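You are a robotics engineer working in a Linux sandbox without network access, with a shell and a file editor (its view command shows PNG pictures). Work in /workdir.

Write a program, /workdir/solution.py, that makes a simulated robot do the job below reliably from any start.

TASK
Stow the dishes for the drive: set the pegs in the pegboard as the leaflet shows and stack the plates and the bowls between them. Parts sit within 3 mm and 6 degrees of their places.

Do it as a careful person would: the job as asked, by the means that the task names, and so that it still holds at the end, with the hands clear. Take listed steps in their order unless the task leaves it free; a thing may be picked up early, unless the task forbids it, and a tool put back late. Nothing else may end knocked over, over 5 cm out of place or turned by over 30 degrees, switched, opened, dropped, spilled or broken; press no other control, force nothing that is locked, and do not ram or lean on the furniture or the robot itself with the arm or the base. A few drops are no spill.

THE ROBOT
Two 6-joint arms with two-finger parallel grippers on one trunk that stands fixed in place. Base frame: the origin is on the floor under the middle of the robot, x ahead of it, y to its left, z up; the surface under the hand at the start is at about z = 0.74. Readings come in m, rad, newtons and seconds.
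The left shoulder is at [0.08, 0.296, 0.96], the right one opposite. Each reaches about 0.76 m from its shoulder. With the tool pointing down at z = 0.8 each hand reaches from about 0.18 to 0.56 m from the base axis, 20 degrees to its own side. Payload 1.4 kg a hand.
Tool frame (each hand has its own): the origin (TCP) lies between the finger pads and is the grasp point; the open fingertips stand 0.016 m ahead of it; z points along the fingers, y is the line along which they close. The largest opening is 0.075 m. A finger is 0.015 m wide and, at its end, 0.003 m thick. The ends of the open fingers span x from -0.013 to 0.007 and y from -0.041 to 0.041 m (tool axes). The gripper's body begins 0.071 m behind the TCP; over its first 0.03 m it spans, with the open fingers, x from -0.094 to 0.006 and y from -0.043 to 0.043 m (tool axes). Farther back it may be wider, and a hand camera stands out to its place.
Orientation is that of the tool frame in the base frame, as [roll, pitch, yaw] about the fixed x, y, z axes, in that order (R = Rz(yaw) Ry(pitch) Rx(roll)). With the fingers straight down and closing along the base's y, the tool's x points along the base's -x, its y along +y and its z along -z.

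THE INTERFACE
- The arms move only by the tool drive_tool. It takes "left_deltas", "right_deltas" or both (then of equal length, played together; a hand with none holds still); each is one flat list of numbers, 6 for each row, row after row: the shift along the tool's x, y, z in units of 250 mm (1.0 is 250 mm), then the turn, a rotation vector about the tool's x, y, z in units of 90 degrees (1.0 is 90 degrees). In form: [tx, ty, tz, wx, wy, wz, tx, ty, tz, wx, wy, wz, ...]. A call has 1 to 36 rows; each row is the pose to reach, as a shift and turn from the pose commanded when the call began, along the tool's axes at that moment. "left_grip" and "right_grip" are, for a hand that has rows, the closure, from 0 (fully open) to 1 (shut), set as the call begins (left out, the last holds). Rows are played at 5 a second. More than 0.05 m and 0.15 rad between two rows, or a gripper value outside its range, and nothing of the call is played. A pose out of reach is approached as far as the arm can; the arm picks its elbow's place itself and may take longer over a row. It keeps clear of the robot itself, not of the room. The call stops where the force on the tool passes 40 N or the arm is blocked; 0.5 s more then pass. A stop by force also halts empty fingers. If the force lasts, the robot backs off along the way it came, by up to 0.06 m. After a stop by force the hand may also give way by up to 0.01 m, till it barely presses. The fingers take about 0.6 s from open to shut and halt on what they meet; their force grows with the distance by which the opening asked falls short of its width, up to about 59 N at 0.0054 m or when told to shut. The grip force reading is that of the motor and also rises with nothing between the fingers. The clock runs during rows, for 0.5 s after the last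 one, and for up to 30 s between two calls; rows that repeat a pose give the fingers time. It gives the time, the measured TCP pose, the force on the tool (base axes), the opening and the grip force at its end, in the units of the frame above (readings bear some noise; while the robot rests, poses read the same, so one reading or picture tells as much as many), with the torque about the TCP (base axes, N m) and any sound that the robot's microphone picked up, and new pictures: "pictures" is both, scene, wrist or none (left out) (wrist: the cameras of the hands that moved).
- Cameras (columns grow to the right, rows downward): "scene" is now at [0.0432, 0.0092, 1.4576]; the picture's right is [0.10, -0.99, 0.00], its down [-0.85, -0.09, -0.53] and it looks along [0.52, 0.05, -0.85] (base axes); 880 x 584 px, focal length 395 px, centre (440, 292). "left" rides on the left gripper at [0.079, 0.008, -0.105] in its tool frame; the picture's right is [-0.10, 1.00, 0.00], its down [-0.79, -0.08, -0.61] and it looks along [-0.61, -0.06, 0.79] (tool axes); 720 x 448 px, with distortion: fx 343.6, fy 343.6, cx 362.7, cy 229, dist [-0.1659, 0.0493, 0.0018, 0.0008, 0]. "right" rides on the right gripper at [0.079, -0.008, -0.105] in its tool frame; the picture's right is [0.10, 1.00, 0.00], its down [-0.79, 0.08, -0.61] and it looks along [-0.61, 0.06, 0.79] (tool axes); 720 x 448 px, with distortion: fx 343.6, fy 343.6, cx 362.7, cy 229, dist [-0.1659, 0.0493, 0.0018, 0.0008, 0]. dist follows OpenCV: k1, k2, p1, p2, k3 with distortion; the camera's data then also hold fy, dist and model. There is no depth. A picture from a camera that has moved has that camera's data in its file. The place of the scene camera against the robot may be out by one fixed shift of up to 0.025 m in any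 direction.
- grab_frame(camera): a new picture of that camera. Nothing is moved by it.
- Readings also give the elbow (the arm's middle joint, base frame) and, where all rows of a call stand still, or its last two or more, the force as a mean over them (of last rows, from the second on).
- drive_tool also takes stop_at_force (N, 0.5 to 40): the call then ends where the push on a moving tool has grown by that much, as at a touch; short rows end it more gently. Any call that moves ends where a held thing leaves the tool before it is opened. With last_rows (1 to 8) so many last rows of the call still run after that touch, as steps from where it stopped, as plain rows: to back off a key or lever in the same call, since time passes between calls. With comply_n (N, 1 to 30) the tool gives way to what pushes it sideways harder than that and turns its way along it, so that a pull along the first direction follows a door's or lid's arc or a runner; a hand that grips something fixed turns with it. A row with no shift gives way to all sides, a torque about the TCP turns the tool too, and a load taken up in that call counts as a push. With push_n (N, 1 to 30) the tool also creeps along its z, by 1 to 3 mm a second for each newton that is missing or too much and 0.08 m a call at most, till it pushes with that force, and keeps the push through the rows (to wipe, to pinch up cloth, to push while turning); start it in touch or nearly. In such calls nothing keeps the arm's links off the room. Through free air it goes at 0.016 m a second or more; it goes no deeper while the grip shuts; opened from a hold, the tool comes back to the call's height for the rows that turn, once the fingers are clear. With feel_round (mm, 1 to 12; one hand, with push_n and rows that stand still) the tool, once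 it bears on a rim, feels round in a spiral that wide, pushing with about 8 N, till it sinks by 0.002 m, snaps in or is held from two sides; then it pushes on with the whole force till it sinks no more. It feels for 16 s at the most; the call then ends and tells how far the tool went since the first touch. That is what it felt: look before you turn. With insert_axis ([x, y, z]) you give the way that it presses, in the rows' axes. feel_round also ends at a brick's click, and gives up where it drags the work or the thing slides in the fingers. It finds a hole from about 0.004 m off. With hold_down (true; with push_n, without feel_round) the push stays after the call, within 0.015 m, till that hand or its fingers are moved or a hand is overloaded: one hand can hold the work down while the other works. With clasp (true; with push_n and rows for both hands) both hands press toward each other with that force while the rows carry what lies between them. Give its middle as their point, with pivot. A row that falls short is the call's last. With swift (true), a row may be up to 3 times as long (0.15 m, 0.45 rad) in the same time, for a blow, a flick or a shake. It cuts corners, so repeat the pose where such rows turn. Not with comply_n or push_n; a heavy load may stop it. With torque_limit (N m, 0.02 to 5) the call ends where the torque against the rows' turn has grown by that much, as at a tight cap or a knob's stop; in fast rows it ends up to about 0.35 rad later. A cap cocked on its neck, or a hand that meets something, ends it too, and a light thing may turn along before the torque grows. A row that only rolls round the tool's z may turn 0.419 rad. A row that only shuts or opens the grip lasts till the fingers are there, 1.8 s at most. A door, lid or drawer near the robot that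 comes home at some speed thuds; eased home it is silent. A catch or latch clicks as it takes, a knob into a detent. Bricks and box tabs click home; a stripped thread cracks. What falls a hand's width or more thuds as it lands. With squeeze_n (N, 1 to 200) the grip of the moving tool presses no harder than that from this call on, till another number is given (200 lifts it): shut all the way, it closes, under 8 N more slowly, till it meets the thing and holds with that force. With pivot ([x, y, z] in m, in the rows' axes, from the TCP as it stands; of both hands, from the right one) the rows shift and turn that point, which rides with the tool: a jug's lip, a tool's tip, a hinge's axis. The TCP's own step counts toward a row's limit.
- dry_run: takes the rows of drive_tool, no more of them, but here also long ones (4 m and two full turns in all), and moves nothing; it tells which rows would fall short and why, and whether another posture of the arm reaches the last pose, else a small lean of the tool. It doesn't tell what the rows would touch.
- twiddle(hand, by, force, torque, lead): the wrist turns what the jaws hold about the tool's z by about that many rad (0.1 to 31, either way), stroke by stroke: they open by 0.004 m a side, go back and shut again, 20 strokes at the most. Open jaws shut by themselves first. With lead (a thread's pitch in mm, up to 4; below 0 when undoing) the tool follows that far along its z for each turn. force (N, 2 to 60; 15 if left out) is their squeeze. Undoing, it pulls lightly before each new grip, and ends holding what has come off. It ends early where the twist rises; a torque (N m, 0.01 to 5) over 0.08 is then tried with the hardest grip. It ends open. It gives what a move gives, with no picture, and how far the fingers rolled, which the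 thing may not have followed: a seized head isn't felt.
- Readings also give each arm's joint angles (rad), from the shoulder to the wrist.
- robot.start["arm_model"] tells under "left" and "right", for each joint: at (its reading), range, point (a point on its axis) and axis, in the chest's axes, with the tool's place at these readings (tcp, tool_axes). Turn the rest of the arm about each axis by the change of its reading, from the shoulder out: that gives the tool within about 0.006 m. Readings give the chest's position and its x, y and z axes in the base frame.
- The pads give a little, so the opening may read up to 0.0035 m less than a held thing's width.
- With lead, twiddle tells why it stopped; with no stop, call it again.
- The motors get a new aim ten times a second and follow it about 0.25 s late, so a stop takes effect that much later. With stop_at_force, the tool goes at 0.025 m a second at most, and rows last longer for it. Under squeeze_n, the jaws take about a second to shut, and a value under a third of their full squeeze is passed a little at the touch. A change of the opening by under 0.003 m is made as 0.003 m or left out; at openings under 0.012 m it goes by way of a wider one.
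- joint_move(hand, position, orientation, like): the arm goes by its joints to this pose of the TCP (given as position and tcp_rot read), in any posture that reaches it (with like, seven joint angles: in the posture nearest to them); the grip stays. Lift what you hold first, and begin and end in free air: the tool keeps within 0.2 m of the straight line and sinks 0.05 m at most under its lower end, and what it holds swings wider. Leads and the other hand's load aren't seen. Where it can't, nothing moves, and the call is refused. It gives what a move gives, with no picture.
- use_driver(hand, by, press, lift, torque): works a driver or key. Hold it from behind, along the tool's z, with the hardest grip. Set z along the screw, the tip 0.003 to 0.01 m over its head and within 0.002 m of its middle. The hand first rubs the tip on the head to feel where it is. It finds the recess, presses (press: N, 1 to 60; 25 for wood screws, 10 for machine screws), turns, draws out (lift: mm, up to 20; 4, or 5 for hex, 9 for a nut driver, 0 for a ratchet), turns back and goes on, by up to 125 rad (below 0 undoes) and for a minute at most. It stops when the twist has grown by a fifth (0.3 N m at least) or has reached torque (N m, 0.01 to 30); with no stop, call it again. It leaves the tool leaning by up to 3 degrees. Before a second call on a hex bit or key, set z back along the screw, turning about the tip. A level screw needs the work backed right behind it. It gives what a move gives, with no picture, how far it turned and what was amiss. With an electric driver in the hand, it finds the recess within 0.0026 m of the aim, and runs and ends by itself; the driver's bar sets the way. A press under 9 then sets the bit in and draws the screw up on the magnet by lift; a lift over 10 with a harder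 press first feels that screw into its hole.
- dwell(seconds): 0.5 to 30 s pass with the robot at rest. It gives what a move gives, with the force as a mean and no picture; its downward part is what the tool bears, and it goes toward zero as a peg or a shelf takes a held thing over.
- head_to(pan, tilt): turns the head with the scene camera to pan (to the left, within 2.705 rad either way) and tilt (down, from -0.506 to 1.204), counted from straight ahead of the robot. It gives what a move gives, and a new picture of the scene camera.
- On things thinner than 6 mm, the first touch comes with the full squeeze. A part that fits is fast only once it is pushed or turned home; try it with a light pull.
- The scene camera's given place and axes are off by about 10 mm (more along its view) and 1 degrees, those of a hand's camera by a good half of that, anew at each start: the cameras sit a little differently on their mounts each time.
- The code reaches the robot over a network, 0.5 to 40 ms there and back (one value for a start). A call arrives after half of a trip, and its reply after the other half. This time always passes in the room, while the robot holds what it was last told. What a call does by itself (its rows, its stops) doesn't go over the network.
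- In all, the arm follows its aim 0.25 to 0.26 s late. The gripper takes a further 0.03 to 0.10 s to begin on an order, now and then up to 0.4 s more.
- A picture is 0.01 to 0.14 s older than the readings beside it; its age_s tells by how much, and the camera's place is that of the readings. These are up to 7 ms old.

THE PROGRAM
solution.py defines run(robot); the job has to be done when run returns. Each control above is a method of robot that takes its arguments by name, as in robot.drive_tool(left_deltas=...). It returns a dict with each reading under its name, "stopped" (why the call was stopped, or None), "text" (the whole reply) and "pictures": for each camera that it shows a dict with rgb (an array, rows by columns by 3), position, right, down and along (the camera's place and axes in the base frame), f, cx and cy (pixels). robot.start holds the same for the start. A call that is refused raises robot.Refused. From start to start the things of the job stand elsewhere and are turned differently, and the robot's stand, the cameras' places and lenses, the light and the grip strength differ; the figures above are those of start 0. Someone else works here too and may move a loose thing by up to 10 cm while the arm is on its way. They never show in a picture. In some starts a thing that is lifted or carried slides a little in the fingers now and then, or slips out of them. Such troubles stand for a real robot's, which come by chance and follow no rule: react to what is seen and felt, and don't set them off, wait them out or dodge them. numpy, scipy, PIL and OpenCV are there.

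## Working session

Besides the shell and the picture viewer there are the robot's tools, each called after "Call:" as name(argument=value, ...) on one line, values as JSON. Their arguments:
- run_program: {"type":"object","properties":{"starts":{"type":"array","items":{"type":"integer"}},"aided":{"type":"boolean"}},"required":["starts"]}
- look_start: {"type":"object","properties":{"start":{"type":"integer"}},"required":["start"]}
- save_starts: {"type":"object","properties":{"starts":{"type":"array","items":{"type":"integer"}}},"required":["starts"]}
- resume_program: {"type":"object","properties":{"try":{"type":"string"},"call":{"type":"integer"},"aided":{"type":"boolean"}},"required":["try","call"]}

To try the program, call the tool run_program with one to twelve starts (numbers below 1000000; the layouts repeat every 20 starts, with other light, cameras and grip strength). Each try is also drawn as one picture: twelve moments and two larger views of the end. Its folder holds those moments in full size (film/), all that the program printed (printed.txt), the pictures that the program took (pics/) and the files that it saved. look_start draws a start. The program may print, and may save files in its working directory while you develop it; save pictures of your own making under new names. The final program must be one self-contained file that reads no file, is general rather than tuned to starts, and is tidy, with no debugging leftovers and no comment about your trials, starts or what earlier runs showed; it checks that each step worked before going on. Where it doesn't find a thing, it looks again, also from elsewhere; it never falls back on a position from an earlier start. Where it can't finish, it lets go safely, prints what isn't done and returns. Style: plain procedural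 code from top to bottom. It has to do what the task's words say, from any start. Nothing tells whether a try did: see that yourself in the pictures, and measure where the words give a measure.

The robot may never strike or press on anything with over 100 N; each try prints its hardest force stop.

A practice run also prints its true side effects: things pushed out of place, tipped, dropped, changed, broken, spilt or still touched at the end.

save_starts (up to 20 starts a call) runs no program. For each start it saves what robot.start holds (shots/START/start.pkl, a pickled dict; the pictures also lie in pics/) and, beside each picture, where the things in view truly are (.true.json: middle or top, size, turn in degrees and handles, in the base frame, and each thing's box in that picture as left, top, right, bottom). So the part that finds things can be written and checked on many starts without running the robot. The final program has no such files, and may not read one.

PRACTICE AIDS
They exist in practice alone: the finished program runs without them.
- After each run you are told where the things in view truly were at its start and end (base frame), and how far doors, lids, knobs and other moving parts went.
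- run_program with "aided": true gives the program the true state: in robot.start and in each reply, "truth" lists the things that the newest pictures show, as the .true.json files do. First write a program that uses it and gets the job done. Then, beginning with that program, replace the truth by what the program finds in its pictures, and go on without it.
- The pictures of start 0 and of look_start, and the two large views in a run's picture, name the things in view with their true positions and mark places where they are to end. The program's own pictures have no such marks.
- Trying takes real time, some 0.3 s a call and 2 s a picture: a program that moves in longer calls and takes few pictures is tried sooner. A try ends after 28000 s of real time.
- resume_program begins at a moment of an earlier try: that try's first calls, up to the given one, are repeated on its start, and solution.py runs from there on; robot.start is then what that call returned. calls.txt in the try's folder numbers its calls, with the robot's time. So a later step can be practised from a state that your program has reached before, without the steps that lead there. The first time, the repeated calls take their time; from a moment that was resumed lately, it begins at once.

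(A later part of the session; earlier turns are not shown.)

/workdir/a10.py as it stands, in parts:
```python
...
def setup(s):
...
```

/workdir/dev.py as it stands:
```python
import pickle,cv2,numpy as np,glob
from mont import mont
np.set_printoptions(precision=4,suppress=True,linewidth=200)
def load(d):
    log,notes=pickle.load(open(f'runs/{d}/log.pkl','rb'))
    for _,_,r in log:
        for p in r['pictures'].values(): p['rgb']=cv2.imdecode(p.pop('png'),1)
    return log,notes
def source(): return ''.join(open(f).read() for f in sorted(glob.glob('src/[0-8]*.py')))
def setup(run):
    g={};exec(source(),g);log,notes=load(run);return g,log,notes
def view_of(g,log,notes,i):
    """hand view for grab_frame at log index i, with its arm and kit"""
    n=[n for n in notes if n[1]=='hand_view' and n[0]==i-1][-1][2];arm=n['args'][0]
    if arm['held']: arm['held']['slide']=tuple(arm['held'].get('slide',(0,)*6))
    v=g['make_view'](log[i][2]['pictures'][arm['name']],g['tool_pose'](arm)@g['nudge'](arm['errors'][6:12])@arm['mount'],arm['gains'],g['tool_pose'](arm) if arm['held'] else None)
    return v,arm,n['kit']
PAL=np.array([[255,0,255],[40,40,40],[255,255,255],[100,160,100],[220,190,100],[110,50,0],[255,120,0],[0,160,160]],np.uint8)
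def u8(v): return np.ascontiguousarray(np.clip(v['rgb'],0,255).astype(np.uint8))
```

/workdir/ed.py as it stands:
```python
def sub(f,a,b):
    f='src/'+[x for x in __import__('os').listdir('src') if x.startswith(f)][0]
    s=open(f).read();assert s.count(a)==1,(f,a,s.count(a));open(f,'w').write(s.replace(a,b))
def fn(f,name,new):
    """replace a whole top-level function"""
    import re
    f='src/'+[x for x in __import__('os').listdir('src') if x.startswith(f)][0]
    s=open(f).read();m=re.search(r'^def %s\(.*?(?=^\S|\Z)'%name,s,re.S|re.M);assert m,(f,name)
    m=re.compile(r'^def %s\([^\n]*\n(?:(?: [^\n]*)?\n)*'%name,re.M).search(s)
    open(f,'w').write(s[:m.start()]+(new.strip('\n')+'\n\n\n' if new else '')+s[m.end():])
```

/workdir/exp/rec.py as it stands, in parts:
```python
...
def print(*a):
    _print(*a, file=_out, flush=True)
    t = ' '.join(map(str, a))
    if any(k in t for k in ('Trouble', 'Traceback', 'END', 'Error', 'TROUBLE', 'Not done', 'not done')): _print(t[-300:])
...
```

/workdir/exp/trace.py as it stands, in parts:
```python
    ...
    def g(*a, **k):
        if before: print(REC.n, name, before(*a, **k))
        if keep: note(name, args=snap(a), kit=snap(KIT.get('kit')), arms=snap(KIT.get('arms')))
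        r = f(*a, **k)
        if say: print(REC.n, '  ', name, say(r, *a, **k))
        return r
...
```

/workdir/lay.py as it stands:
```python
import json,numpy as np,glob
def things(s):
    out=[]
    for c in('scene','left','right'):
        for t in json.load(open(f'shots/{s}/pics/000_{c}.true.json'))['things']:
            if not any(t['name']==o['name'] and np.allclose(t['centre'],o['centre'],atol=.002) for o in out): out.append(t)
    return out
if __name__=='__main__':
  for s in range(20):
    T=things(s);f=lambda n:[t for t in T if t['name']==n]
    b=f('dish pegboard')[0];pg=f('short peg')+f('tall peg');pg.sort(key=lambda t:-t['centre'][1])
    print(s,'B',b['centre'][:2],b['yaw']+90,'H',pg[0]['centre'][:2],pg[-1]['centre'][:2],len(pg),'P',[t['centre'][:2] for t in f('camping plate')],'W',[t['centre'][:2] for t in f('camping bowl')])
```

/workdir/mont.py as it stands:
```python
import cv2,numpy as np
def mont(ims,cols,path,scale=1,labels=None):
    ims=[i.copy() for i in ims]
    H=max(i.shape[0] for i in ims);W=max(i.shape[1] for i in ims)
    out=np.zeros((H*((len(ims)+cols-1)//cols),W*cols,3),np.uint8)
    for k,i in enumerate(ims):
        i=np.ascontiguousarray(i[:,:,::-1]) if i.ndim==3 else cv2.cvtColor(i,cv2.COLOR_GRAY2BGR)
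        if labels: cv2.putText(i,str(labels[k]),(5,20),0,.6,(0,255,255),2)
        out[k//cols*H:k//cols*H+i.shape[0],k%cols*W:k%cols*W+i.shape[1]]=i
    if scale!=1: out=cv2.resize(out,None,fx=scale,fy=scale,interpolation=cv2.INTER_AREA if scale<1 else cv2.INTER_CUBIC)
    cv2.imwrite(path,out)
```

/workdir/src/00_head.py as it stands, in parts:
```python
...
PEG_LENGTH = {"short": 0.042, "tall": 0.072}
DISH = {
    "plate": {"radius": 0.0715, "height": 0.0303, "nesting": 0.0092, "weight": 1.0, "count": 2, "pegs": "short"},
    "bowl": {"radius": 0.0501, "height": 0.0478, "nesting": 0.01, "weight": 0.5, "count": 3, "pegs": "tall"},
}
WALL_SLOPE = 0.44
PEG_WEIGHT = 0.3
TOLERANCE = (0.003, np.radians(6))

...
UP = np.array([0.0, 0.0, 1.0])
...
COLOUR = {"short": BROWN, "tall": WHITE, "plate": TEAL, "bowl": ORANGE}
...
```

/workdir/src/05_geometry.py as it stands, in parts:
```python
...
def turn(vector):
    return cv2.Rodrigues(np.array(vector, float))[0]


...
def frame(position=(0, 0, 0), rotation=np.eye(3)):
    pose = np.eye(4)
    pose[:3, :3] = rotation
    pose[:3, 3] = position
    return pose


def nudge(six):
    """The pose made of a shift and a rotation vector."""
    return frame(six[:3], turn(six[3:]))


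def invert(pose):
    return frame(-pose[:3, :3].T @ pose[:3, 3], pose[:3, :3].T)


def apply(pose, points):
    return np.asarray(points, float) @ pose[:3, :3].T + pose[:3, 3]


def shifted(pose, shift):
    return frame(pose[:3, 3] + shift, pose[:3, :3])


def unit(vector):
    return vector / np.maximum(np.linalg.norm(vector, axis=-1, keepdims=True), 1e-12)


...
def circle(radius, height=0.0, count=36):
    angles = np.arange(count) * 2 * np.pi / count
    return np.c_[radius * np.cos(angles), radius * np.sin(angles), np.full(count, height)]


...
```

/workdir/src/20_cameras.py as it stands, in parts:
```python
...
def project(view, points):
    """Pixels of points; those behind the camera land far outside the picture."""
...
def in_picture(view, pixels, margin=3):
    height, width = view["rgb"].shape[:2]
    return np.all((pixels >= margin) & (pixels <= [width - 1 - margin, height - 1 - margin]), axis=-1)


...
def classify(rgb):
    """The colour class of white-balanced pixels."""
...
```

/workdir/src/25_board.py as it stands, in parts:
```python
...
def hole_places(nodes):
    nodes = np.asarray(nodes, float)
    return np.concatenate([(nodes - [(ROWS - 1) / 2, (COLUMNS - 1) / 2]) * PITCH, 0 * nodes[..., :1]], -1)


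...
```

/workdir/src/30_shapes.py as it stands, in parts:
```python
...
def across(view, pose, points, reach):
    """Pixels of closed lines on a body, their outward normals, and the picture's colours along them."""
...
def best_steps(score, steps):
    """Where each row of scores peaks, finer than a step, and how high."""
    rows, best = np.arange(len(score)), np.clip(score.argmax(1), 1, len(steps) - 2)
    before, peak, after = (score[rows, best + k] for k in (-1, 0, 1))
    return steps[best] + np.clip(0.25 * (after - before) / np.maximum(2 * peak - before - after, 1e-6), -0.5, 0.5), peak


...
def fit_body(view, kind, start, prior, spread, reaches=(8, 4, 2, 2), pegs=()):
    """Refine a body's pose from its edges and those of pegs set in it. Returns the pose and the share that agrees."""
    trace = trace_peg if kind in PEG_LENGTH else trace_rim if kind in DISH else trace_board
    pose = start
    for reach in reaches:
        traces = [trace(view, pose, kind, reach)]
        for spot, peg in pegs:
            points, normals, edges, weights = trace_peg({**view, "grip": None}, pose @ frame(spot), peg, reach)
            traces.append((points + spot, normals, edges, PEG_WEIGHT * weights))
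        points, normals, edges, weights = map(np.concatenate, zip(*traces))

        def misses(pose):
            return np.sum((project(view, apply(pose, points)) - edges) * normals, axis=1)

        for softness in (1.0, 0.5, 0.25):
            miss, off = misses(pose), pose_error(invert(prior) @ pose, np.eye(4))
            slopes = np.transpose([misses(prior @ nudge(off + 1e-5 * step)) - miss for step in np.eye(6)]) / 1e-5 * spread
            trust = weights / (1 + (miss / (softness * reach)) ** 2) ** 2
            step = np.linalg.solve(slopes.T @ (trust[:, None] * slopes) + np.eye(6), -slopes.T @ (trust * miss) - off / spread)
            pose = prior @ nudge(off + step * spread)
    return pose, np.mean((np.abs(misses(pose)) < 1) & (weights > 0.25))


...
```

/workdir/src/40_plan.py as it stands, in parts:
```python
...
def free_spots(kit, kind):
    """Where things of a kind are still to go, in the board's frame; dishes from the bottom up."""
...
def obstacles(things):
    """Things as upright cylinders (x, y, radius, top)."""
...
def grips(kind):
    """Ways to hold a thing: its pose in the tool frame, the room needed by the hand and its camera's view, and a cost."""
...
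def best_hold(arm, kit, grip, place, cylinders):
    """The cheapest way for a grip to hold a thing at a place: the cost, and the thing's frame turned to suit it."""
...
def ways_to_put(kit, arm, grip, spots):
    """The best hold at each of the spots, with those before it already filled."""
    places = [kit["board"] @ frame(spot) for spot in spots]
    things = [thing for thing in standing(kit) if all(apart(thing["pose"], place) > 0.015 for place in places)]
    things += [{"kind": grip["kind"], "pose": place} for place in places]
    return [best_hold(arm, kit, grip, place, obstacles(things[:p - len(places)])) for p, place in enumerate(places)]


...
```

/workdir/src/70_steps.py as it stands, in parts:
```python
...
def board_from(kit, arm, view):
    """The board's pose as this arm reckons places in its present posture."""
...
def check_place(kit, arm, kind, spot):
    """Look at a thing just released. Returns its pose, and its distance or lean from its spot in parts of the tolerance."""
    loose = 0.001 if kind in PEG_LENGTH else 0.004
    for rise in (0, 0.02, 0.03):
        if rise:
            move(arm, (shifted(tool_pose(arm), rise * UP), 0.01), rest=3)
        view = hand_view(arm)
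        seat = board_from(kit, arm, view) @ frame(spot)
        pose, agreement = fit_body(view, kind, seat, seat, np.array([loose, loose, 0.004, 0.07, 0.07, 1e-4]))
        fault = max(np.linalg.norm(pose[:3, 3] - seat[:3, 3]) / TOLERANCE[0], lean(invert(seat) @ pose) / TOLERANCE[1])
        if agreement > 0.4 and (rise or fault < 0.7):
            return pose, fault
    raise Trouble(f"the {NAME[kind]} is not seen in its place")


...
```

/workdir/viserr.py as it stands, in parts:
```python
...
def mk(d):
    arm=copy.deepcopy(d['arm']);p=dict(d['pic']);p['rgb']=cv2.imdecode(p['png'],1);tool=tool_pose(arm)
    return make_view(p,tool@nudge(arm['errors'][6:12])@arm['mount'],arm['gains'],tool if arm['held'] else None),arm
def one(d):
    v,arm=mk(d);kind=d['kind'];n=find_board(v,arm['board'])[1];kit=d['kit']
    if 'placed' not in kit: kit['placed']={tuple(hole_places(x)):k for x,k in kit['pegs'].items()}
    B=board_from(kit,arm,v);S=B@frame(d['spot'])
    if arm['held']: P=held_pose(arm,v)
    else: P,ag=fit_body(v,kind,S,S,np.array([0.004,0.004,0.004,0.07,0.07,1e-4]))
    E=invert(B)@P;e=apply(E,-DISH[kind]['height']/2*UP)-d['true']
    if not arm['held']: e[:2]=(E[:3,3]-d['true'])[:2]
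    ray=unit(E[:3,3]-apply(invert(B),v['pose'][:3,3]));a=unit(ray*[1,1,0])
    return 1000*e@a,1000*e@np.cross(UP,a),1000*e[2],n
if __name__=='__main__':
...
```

View /workdir/tmp/a.png

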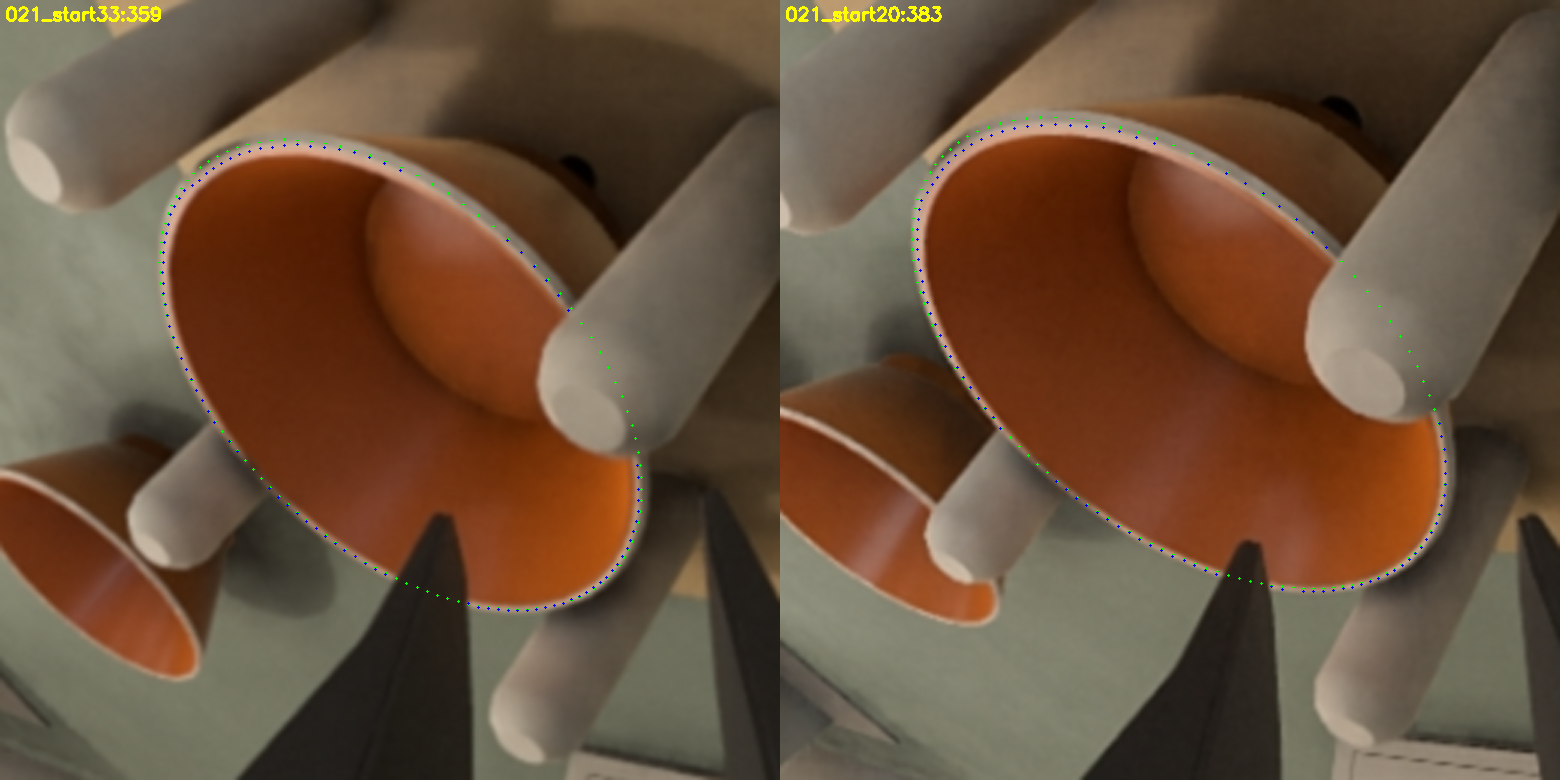

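```bash
cd /workdir; cat > tmp/rimedge.py <<'E'
import sys;sys.path.insert(0,'.')
from viserr import *
def inner(view,pose,kind,reach,mode):
    points = circle(DISH[kind]["radius"], count=120)
    pixels, normals, steps, colours = across(view, pose, points, reach + 6)
    blue, own = colours.min(2), cv2.dilate((classify(colours) == COLOUR[kind]).astype(np.uint8), np.ones((1, 5)))
    ridge = cv2.blur(blue, (3, 1))[:, 12:-12] - np.maximum(blue[:, 4:-20], blue[:, 20:-4])
    st = steps[12:-12]
    gate = np.maximum(own[:, 3:-21], 0.7 * own[:, 21:-3]) * np.exp(-0.5 * (st / reach) ** 2)
    rows, best = np.arange(len(gate)), (ridge * gate).argmax(1)
    weights = np.clip((ridge * (gate > 0))[rows, best] / 30, 0, 1) * in_picture(view, pixels)
    if mode==0:
        crest = np.clip(blue[:, 12:-12] - (blue[rows, best + 12] - 0.6 * ridge[rows, best])[:, None], 1e-6, None)
        crest *= np.abs(st - st[best, None]) <= 3
        off = crest @ st / crest.sum(1)
    else:
        f=blue**2 if mode==1 else blue if mode==2 else blue/(colours.max(2)+5)
        rise=f[:,2:]-f[:,:-2];s=steps[1:-1];near=(s>st[best,None]-5)&(s<st[best,None]+1)
        off=best_steps(rise*near,s)[0]
    return points,normals,pixels+off[:,None]*normals,weights
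def prep(d):
    v,arm=mk(d);kind=d['kind'];kit=d['kit']
    if 'placed' not in kit: kit['placed']={tuple(hole_places(x)):k for x,k in kit['pegs'].items()}
    B=board_from(kit,arm,v);S=B@frame(d['spot']);P=fit_body(v,kind,S,S,np.array([0.004,0.004,0.004,0.07,0.07,1e-4]))[0]
    return dict(kind=kind,view={k:v[k] for k in('lens','bend','pose')},B=B,true=np.r_[d['true'][:2],d['spot'][2]],tr=[inner(v,P,kind,4,m) for m in range(4)],run=d['run'],i=d['i'])
if __name__=='__main__':
    with Pool(2) as p: R=p.map(prep,[d for d in D if d['when']])
    pickle.dump(R,open('tmp/rimedge.pkl','wb'))
E
python3 tmp/rimedge.py; cat > tmp/rimfit.py <<'E'
import sys;sys.path.insert(0,'.')
from dev import *
exec(source())
R=pickle.load(open('tmp/rimedge.pkl','rb'))
def solve(r,m,dr,dl,sl=.07):
    pts,nor,ed,w=r['tr'][m];S=r['B']@frame(r['true']);v=r['view'];eye=apply(invert(S),v['pose'][:3,3])
    u=unit(pts);toeye=unit(eye-pts);face=np.sum(toeye*(-u*np.cos(WALL_SLOPE)+UP*np.sin(WALL_SLOPE)),1)
    down=(face>0)[:,None]*(-UP*np.cos(WALL_SLOPE)-u*np.sin(WALL_SLOPE))
    P=pts+dr*u+dl*down;x=np.zeros(6);sp=np.array([.004,.004,.004,sl,sl,1e-4])
    f=lambda x:np.sum((project(v,apply(S@nudge(x),P))-ed)*nor,1)
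    for soft in(4,2,2,1,.5,.5):
        e=f(x);J=np.transpose([f(x+1e-5*s)-e for s in np.eye(6)])/1e-5*sp;t=w/(1+(e/soft)**2)**2
        x=x+sp*np.linalg.solve(J.T@(t[:,None]*J)+np.eye(6),-J.T@(t*e)-x/sp)
    a=unit(-eye*[1,1,0]);e=f(x)
    return np.r_[1000*x[:3]@a,1000*x[:3]@np.cross(UP,a),1000*x[2],57.3*x[3:]@np.cross(UP,a),57.3*x[3:]@a,np.median(np.abs(e[w>.5]))]
for kind in DISH:
  Rk=[r for r in R if r['kind']==kind]
  for m in range(4):
    for dl in ((0,) if m==0 else (0,.001,.002)):
        dr=0 if m==0 else -.0008
        for _ in range(2):
            A=np.array([solve(r,m,dr,dl) for r in Rk]);dr+=A[:,0].mean()*(-.00035 if kind=='bowl' else -.0006)
        A=np.array([solve(r,m,dr,dl) for r in Rk])
        print(kind,m,dl,'dr %.2f'%(dr*1000),'mean',A.mean(0).round(2),'std',A.std(0)[:5].round(2),'max',np.hypot(*A[:,:2].T).max().round(1))
E
time python3 tmp/rimfit.py
```

```text
plate 0 0 dr -0.13 mean [ 0.03 -0.16 -0.62 -0.31  0.16  0.11] std [0.43 0.3  0.17 0.08 0.07] max 1.1
plate 1 0 dr -0.95 mean [ 0.04  0.   -0.54  0.13  0.14  0.08] std [0.47 0.32 0.23 0.08 0.09] max 1.2
plate 1 0.001 dr -0.55 mean [-0.07  0.02  0.36  0.05  0.12  0.09] std [0.47 0.33 0.22 0.06 0.09] max 1.1
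plate 1 0.002 dr -0.14 mean [-0.17  0.03  1.26 -0.03  0.11  0.11] std [0.47 0.34 0.23 0.07 0.09] max 1.1
plate 2 0 dr -1.06 mean [ 0.07  0.03 -0.6   0.16  0.15  0.08] std [0.48 0.33 0.24 0.08 0.08] max 1.2
plate 2 0.001 dr -0.66 mean [-0.04  0.04  0.3   0.08  0.14  0.09] std [0.49 0.34 0.24 0.06 0.08] max 1.1
plate 2 0.002 dr -0.25 mean [-0.14  0.05  1.2  -0.    0.13  0.11] std [0.49 0.36 0.24 0.07 0.08] max 1.0
plate 3 0 dr -1.33 mean [ 0.14  0.08 -0.78  0.15  0.17  0.09] std [0.5  0.37 0.31 0.12 0.07] max 1.3
plate 3 0.001 dr -0.93 mean [0.04 0.1  0.12 0.06 0.16 0.1 ] std [0.5  0.38 0.3  0.1  0.06] max 1.2
plate 3 0.002 dr -0.53 mean [-0.07  0.12  1.01 -0.02  0.15  0.12] std [0.5  0.4  0.3  0.09 0.07] max 1.2
bowl 0 0 dr 0.00 mean [-0.   -0.06  0.02 -0.37  0.01  0.11] std [0.66 0.36 0.39 0.15 0.19] max 2.0
bowl 1 0 dr -0.84 mean [ 0.   -0.    0.08  0.09  0.04  0.1 ] std [0.76 0.4  0.48 0.11 0.15] max 2.6
bowl 1 0.001 dr -0.41 mean [-0.   -0.    0.88 -0.1   0.04  0.12] std [0.75 0.4  0.47 0.12 0.16] max 2.6
bowl 1 0.002 dr 0.02 mean [-0.    0.    1.67 -0.28  0.04  0.15] std [0.74 0.41 0.46 0.16 0.17] max 2.6
bowl 2 0 dr -1.05 mean [0.   0.03 0.07 0.14 0.06 0.11] std [0.79 0.41 0.55 0.14 0.15] max 2.5
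bowl 2 0.001 dr -0.63 mean [-0.    0.03  0.87 -0.05  0.07  0.12] std [0.77 0.41 0.53 0.13 0.16] max 2.5
bowl 2 0.002 dr -0.19 mean [-0.    0.03  1.66 -0.23  0.07  0.15] std [0.77 0.41 0.52 0.15 0.18] max 2.5
bowl 3 0 dr -1.16 mean [0.   0.07 0.12 0.07 0.06 0.1 ] std [0.79 0.41 0.62 0.15 0.17] max 2.6
bowl 3 0.001 dr -0.74 mean [-0.    0.07  0.92 -0.12  0.07  0.11] std [0.77 0.41 0.59 0.12 0.19] max 2.6
bowl 3 0.002 dr -0.31 mean [-0.    0.07  1.71 -0.31  0.08  0.14] std [0.77 0.41 0.57 0.15 0.2 ] max 2.6
real	0m8.204s
user	0m8.369s
sys	0m0.020s
```

```bash
cd /workdir; cat >> tmp/rimfit.py <<'E'
E
python3 - <<'E'
import re
s=open('tmp/rimfit.py').read().split('for kind in DISH:')[0]
exec(s)
last=None
for r in R:
    if r['kind']!='bowl': continue
    e=solve(r,0,0,0);S=r['B']@frame(r['true']);eye=apply(invert(S),r['view']['pose'][:3,3])
    if r['run']!=last: print();print(r['run'][2:].ljust(10),end=' ');last=r['run']
    print('L%d az%4d d%3d [%4.1f %4.1f %4.1f] '%(round((r['true'][2]-.0478)/.01),np.degrees(np.arctan2(eye[1],eye[0])),1000*np.linalg.norm(eye),*e[:3]),end='')
E
```

```text
9_start11  L0 az-156 d183 [ 0.5  0.1 -0.0] L1 az-157 d186 [ 0.1 -0.4  0.0] L2 az-151 d194 [-1.0 -0.1  0.3] 
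9_start14  L0 az 121 d182 [ 0.4 -0.5 -0.2] L1 az-167 d194 [ 0.5  0.0 -0.1] L2 az-133 d184 [-0.1 -0.2  0.1] 
9_start15  L0 az-157 d193 [-0.6 -0.5 -0.0] L1 az-151 d201 [-0.9 -0.1  0.5] L2 az-155 d195 [-0.1 -0.4  0.2] 
9_start17  L0 az 168 d181 [ 0.1 -0.5  0.1] L1 az-131 d192 [-0.2  0.3  0.1] L2 az-131 d191 [-0.3 -0.1  0.3] 
9_start4   L0 az 124 d171 [ 0.4 -0.7 -0.6] L1 az-135 d193 [-0.8  0.5  0.5] L2 az-149 d194 [-0.5  0.3  0.2] 
9_start5   L0 az-172 d189 [ 0.4 -0.1 -0.1] 
9_start6   L0 az-135 d192 [-0.1 -0.2  0.1] L1 az-135 d195 [-0.5  0.3  0.2] L2 az-135 d197 [-0.5 -0.5  0.2] 
9_start7   L0 az 132 d184 [ 0.8 -0.1 -0.5] L1 az 164 d185 [-0.0  0.1  0.1] L2 az-130 d183 [-0.6 -0.1  0.1] 
9_start8   L0 az-163 d188 [-0.4 -0.0  0.1] L1 az-148 d187 [ 0.0 -0.1  0.2] L2 az-162 d191 [-0.3 -0.0  0.2] 
1_start11  L0 az-159 d184 [-0.2 -0.2  0.1] L1 az-159 d183 [-0.0 -0.1 -0.0] L2 az-158 d190 [ 0.0 -0.0  0.1] 
1_start12  L0 az-161 d177 [-0.3  0.0 -0.0] L1 az-166 d178 [ 0.2  0.0 -0.2] L2 az-171 d184 [-0.5  0.6  0.0] 
1_start18  L0 az 125 d183 [ 0.7 -0.0 -0.4] L1 az 132 d183 [ 1.0  0.0 -0.2] L2 az 132 d184 [ 0.5 -0.4  0.0] 
1_start20  L0 az 122 d179 [ 1.8  0.8 -1.1] L1 az-142 d183 [-0.1 -0.4  0.1] L2 az-132 d182 [-0.4 -0.7  0.6] 
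1_start21  L0 az-157 d176 [ 0.1  0.2 -0.1] L1 az-151 d183 [-0.7 -0.6  0.6] L2 az-150 d183 [-1.2  0.3  0.5] 
1_start22  L0 az 126 d185 [ 1.0  0.6 -0.8] L1 az 178 d189 [-0.7  0.4  0.2] L1 az 179 d193 [-0.0 -0.1  0.3] L2 az-129 d196 [-0.4 -0.2  0.4] 
1_start23  L0 az-160 d183 [-0.4 -0.0  0.4] L1 az-165 d181 [-0.1 -0.3  0.0] L2 az-167 d183 [ 0.3  0.3  0.1] 
1_start33  L0 az 124 d188 [ 2.0  0.3 -1.2] L0 az 124 d189 [ 1.6  0.3 -1.0] L0 az 124 d189 [ 1.9  0.3 -1.0] L1 az-139 d185 [-0.2 -0.3  0.3] L1 az-139 d187 [-0.2  0.4  0.3] L2 az-138 d185 [-0.2 -0.5  0.2] 
1_start39  L0 az-166 d173 [ 0.4 -0.7 -0.1] L1 az-167 d177 [ 0.3 -0.3  0.0] L2 az-138 d171 [ 0.4 -0.2  0.2] 
1_start4   L0 az-161 d190 [-0.0  0.4  0.1] L1 az-134 d190 [-0.3 -0.5  0.4] L2 az-151 d194 [-0.5  0.1  0.1] 
1_start5   L0 az-160 d193 [-0.1  0.3 -0.3] L1 az 171 d190 [ 0.2 -0.7 -0.2] L2 az-124 d175 [-0.2  0.0  0.2] L2 az-124 d175 [-1.0 -0.1  0.2] 
1_start9   L0 az-158 d189 [-0.2 -0.6 -0.2] L1 az-155 d195 [-0.5  0.1  0.5] L2 az-154 d198 [-0.8  0.3  0.4] 
```

```bash
cd /workdir; cat > tmp/x.py <<'E'
from ed import *
sub('00','PEG_WEIGHT = 0.3\n','')
sub('30','PEG_WEIGHT * weights','0.3 * weights')
sub('00','"radius": 0.0715, "height": 0.0303','"radius": 0.0714, "height": 0.0298')
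sub('70','''        fault = max(np.linalg.norm(pose[:3, 3]''','''        high, ray = pose[2, 3] - seat[2, 3], seat[:3, 3] - view["pose"][:3, 3]
        if kind in DISH and abs(high) < 0.002:
            # A dish that is down has a known height, which tells its distance better than its size does.
            pose = shifted(pose, -ray * high / ray[2])
        fault = max(np.linalg.norm(pose[:3, 3]''')
sub('40','''    return [best_hold(arm, kit, grip, place, obstacles(things[:p - len(places)]))''','''    sight = np.c_[np.linspace(arm["mount"][:3, 3], grip["hold"][:3, 3], 8)[1:5], np.full(4, 0.008)]
    grip = {**grip, "balls": np.r_[grip["balls"], sight]} if grip["kind"] in PEG_LENGTH else grip
    return [best_hold(arm, kit, grip, place, obstacles(things[:p - len(places)]))''')
E
PYTHONPATH=. python3 tmp/x.py; python3 - <<'E'
s=open('/workdir/viserr.py').read()
s=s.replace("    E=invert(B)@P;","""    if not arm['held']:
        ray=S[:3,3]-v['pose'][:3,3];P=shifted(P,-ray*(P[2,3]-S[2,3])/ray[2])
    E=invert(B)@P;""").replace("v,arm=mk(d);kind=d['kind'];n=","d['spot']=d['spot']-(d['kind']=='plate')*.0005*UP;v,arm=mk(d);kind=d['kind'];n=")
open('/workdir/viserr.py','w').write(s)
E
python3 viserr.py; python3 a10.py 13 15 2 19 | cut -c1-220; cat > a12.py <<'E'
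from a10 import *
kit,arms=setup(10);B=kit['board']
def node(kit,k,s):
    return min(g['cost']+ways_to_put(kit,a,g,[s])[0][0] for a in arms for g in grips(k))
print('takes',[(t['kind'][0],round(min(g['cost']+best_hold(a,kit,g,t['pose'],obstacles(o for o in kit['loose'] if o is not t))[0] for a in arms for g in grips(t['kind'])),1)) for t in kit['loose']])
loose=kit['loose']
for dx,dy,da in((0,0,0),(-.045,0,0),(-.041,-.018,-15),(-.045,0,-15),(-.045,0,-8),(-.035,-.03,-20),(-.041,.018,0),(-.07,0,-15),(-.03,-.035,0)):
    kit['board']=frame(B[:3,3]+[dx,dy,0],B[:3,:3]@turn(np.radians(da)*UP));kit['placed']={};kit['loose']=[];o=[]
    for k in COLOUR:
        S=free_spots(kit,k);o.append([round(float(node(kit,k,s)),1) for s in S])
        for s in S: kit['placed'][s]=k
    print(dx,dy,da,o)
E
python3 a12.py
```

```text
plate before track 43 mean [-0.03 -0.32 -0.03] std [0.47 0.35 0.29] max 1.2
plate after  track 43 mean [-0.09 -0.19 -0.  ] std [0.41 0.29 0.1 ] max 1.0
bowl  before track 66 mean [-0.02  0.01 -0.04] std [0.64 0.43 0.5 ] max 2.3
bowl  after  track 66 mean [ 0.02 -0.06 -0.1 ] std [0.31 0.36 0.  ] max 0.8
rms 0.63
021_start22 390 bowl 0 0 [ 2.2 -0.3 -1.1  0. ]
start 13
   l t35 1 y-45 c5 e2.7 y-10 c49 e1.9 | l t25 3 y-54 c0 e1.8 y-28 c51 e1.4 | l t29 1 y-45 c2 e2.3 y-10 c29 e2.3 | l t10 1 y-45 c5 e2.0 y-28 c18 e1.7
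   l t29 0 y-45 c6 e2.2 y-28 c49 e1.3 | r t20 0 y45 c36 e1.9 y25 c39 e1.4 | r t25 0 y36 c18 e2.3 y44 c27 e1.3 | l t20 0 y-27 c32 e2.3 y-46 c31 e1.5
   l t9 1 y-40 c29 e2.0 y-77 c8 e2.2 | l t9 2 y4 c31 e2.2 y-77 c12 e2.2
   r t9 1 y76 c113 e2.6 y75 c15 e1.5 | r t9 1 y49 c22 e1.5 y75 c18 e1.5 | r t9 1 y49 c159 e2.5 y75 c20 e1.5
3.7540252208709717
start 15
   l t25 3 y-54 c0 e1.6 y-16 c50 e1.5 | l t35 1 y-54 c5 e2.6 y-25 c42 e1.5 | l t14 0 y-54 c4 e2.0 y-25 c41 e1.9 | r t14 1 y45 c3 e1.7 y46 c32 e1.3
   r t29 0 y44 c6 e2.3 y28 c49 e1.3 | r t20 0 y54 c39 e1.4 y20 c45 e1.5 | r t20 0 y45 c45 e2.0 y38 c27 e1.4 | r t20 0 y36 c84 e2.4 y28 c39 e1.8
   l t9 1 y-49 c6 e1.5 y-74 c8 e1.9 | l t9 2 y-31 c40 e2.4 y-74 c12 e1.9
   r t9 1 y58 c46 e2.3 y69 c9 e1.7 | r t9 1 y31 c118 e2.5 y69 c14 e1.7 | r t9 1 y-40 c117 e1.7 y-20 c11 e1.8
3.679725170135498
start 2
   l t29 1 y-54 c3 e2.4 y-3 c52 e1.6 | l t25 2 y0 c2 e1.9 y-21 c59 e1.3 | l t10 1 y45 c6 e2.2 y-3 c27 e1.7 | l t10 1 y-45 c5 e2.1 y-21 c29 e1.6
   l t29 0 y-45 c28 e2.0 y-30 c49 e1.2 | r t29 0 y44 c6 e1.8 y33 c13 e1.4 | l t20 0 y-18 c54 e2.3 y-12 c11 e1.5 | r t20 0 y54 c41 e1.3 y42 c31 e1.3
   l t9 2 y94 c177 e2.8 y28 c7 e1.8 | l t9 2 y-31 c30 e1.7 y-79 c12 e2.2
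   r t18 1 y71 c20 e2.0 y77 c11 e1.4 | r t18 1 y53 c28 e2.5 y77 c14 e1.4 | r t18 1 y80 c149 e2.6 y86 c9 e1.5
3.4356741905212402
start 19
   l t50 4 y-9 c5 e2.4 y-5 c48 e1.2 | l t55 4 y-9 c8 e2.8 y-14 c77 e1.2 | l t25 2 y9 c2 e1.4 y-5 c33 e1.4 | l t25 2 y9 c3 e2.1 y-23 c23 e1.2
   l t55 7 y-18 c85 e2.7 y-23 c10 e1.0 | r t45 2 y44 c9 e1.9 y21 c27 e1.2 | l t39 1 y-45 c49 e1.7 y-14 c9 e1.3 | r t35 1 y44 c82 e1.6 y31 c35 e1.3
   l t9 2 y-40 c106 e2.2 y-81 c8 e1.5 | l t9 2 y-49 c12 e1.3 y-81 c12 e1.5
   r t26 2 y-31 c45 e2.2 y-27 c8 e1.3 | r t26 3 y-40 c34 e1.4 y-27 c9 e1.3 | r t26 3 y40 c166 e2.0 y89 c6 e1.3
2.9343814849853516
takes [('s', np.float64(1.2)), ('s', np.float64(1.0)), ('s', np.float64(1.6)), ('s', np.float64(1.8)), ('t', np.float64(0.0)), ('t', np.float64(0.0)), ('t', np.float64(0.1)), ('t', np.float64(0.0)), ('p', np.float64(0.8)), ('p', np.float64(3.3)), ('b', np.float64(0.6)), ('b', np.float64(0.8)), ('b', np.float64(2.3))]
0 0 0 [[5.7, 16.0, 0.4, 1.6], [inf, 9.3, 5.0, 2.4], [1.1, 1.2], [5.8, 6.0, 6.2]]
-0.045 0 0 [[2.6, 5.3, 0.0, 0.6], [15.1, 3.8, 2.6, 1.1], [0.7, 0.7], [2.4, 2.5, 2.6]]
-0.041 -0.018 -15 [[5.9, 9.0, 0.3, 0.8], [8.0, 2.1, 2.5, 0.8], [0.9, 0.9], [1.4, 1.4, 1.4]]
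-0.045 0 -15 [[4.9, 6.8, 0.3, 0.6], [8.7, 2.1, 2.2, 0.8], [0.9, 0.9], [1.5, 1.5, 1.6]]
-0.045 0 -8 [[3.7, 6.0, 0.1, 0.6], [11.4, 2.9, 2.2, 0.8], [0.8, 0.8], [1.9, 2.0, 2.1]]
-0.035 -0.03 -20 [[10.1, 12.5, 0.8, 1.0], [6.6, 1.5, 3.1, 0.6], [1.3, 1.3], [1.2, 1.2, 1.3]]
-0.041 0.018 0 [[2.7, 5.1, 0.1, 0.4], [14.4, 4.4, 2.4, 1.4], [0.7, 0.7], [3.4, 3.4, 3.6]]
-0.07 0 -15 [[3.2, 4.3, 0.1, 0.3], [4.9, 1.4, 1.4, 0.3], [0.9, 0.9], [1.0, 1.1, 1.1]]
-0.03 -0.035 0 [[3.8, 10.5, 0.2, 1.4], [14.9, 4.1, 3.7, 1.1], [0.9, 0.9], [2.4, 2.5, 2.5]]
```

```bash
cd /workdir && ls && wc -l src/*.py && cat mk.sh && cat exp/trace.py
```

```text
a1.py
a10.py
a11.py
a12.py
a2.py
a3.py
a4.py
a5.py
a6.py
a7.py
a8.py
a9.py
b1.py
b2.py
b3.py
b4.py
b5.py
b6.py
b7.py
body.py
body2.py
body3.py
calls.py
checks.py
checkshow.py
clear.py
cmp.py
dev.py
dishes.sh
drift.py
e1.py
ed.py
emb.py
ev.py
exp
f1.py
f2.py
fitshow.py
h1.py
h2.py
heldstat.py
holdtruth.py
holes.py
jumps.py
kin.py
kin2.py
kin3.py
kin4.py
lay.py
leaf.py
lenient.py
mk.sh
mkviews.py
mont.py
old
oor.py
pecks.py
pegwatch.py
pics
rel.py
rel2.py
rel3.py
res.py
res2.py
runs
s1.py
shots
show.py
slides.py
slides2.py
solution.py
src
start0
surveytest.py
surveytest2.py
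tmp
tr.sh
viserr.py
visshow.py
z1.py
   60 src/00_head.py
   82 src/05_geometry.py
   96 src/10_kinematics.py
  147 src/15_motion.py
   74 src/20_cameras.py
  114 src/25_board.py
  165 src/30_shapes.py
  162 src/40_plan.py
   28 src/50_travel.py
   52 src/55_survey.py
   72 src/60_calibration.py
  221 src/70_steps.py
   68 src/80_run.py
 1341 total
#!/bin/bash
cd /workdir; cat src/[0-8]*.py exp/trace.py "$@" exp/rec.py > solution.py; python3 -c "import ast;ast.parse(open('solution.py').read())"; python3 -m pyflakes solution.py 2>/dev/null | head


# ---- tracing
def mm(x): return np.round(1000 * np.asarray(x, float), 1).tolist()
def dg(x): return np.round(np.degrees(np.asarray(x, float)), 1).tolist()
def snap(x):
    if isinstance(x, dict): return {k: snap(v) for k, v in x.items() if k not in ('robot', 'rgb', 'classes', 'balls')}
    if isinstance(x, (list, tuple)): return type(x)(snap(v) for v in x)
    return x
def wrap(name, say=None, before=None, keep=False):
    f = globals()[name]
    def g(*a, **k):
        if before: print(REC.n, name, before(*a, **k))
        if keep: note(name, args=snap(a), kit=snap(KIT.get('kit')), arms=snap(KIT.get('arms')))
        r = f(*a, **k)
        if say: print(REC.n, '  ', name, say(r, *a, **k))
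        return r
    globals()[name] = g
KIT = {'arms': []}
wrap('make_arm', say=lambda r, *a: KIT['arms'].append(r))
wrap('first_look', before=lambda kit: KIT.update(kit=kit), say=lambda r, kit: (mm(kit['board'][:3, 3]), dg(heading(kit['board'])), kit['gains']))
wrap('survey', say=lambda r, kit, arms: [(t['kind'][0], mm(t['pose'][:2, 3])) for t in kit['loose']], keep=True)
wrap('refit_arm', say=lambda r, arm, v: (len(arm['sightings']), mm(r)))
wrap('calibrate', say=lambda r, kit, arm: (arm['name'], mm(arm['errors']), arm['gains']))
wrap('transfer', before=lambda kit, arms, kind: '======== %s t=%.0f real=%.0f' % (kind, REC.clock, _time.time() - REC.t0), keep=True)
wrap('plan', say=lambda w, *a: (w['arm']['name'], round(float(w['cost']), 1), mm(w['take'][:3, 3]), mm(w['put'][:3, 3]), dg(np.arcsin((w['put'] @ invert(w['grip']['hold']))[2, 0]))))
wrap('hand_view', say=None, keep=True)
wrap('find_board', say=lambda r, v, b, *a: (int(r[1]), None if r[0] is None else (mm(pose_error(r[0], b)[:3]), dg(pose_error(r[0], b)[3:]))))
wrap('track_board', say=lambda r, v, b: (mm(pose_error(r, b)[:3]), dg(pose_error(r, b)[3:])))
wrap('draw_back', before=lambda *a: '', keep=True)
wrap('sight', say=lambda r, kit, arm, seat: ('thing', mm((invert(r[1]) @ r[0])[:3, 3]), 'axis', dg((invert(r[1]) @ r[0])[:2, 2]), 'hold', mm(arm['held']['hold'][:3, 3]), AG[0]))
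wrap('find_upright', say=lambda r, v, kind, m, reach: [mm(p[:3, 3] - m) for p in r[:2]] if reach[0] < .2 else len(r))
0 and wrap('held_pose', say=lambda r, arm, v: (mm(arm['held']['hold'][:3, 3]), 'axis', dg(r[:2, 2]), 'at', mm(r[:3, 3]), AG[0]))
AG = [0]
_fb = fit_body
def fit_body(v, kind, start, prior, *a):
    r = _fb(v, kind, start, prior, *a); AG[0] = round(float(r[1]), 2) if kind != 'board' and sys._getframe(2).f_code.co_name != '<genexpr>' else AG[0]
    if sys._getframe(1).f_code.co_name == 'check_place': print(REC.n, '   CHECK', mm((invert(prior) @ r[0])[:3, 3]), dg((invert(prior) @ r[0])[:2, 2]), AG[0])
    return r
import sys
def resid(arm, point, target):
    p, J = point_jacobian(arm, point); d = target - p
    return mm((d - J[:, 1] * d[2] / J[2, 1])[:2]), mm(d[2])
wrap('settle', before=lambda arm, point, target, *a, **k: resid(arm, point, target), say=lambda r, arm, point, target, *a, **k: resid(arm, point, target))
wrap('lower', say=lambda r, arm, point, h, **k: (mm(h), 'off', mm(r - h), mm(point_jacobian(arm, point)[0])))
wrap('set_fingers', say=lambda r, arm, o: (mm(arm['opening']), REC.last[arm['name'] + '_gripper_force']))
wrap('let_go', before=lambda arm, *a: mm((tool_pose(arm) @ arm['held']['hold'])[:3, 3]), keep=True)
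for _n in ('take', 'set_peg', 'stack_dish', 'grasp'): wrap(_n, keep=True)
wrap('check_place', say=lambda r, *a: 'fault %.2f' % r[1])
_run, _draw_back = run, draw_back
def main(robot):
    _run(robot)
    robot.grab_frame(camera='scene')
```

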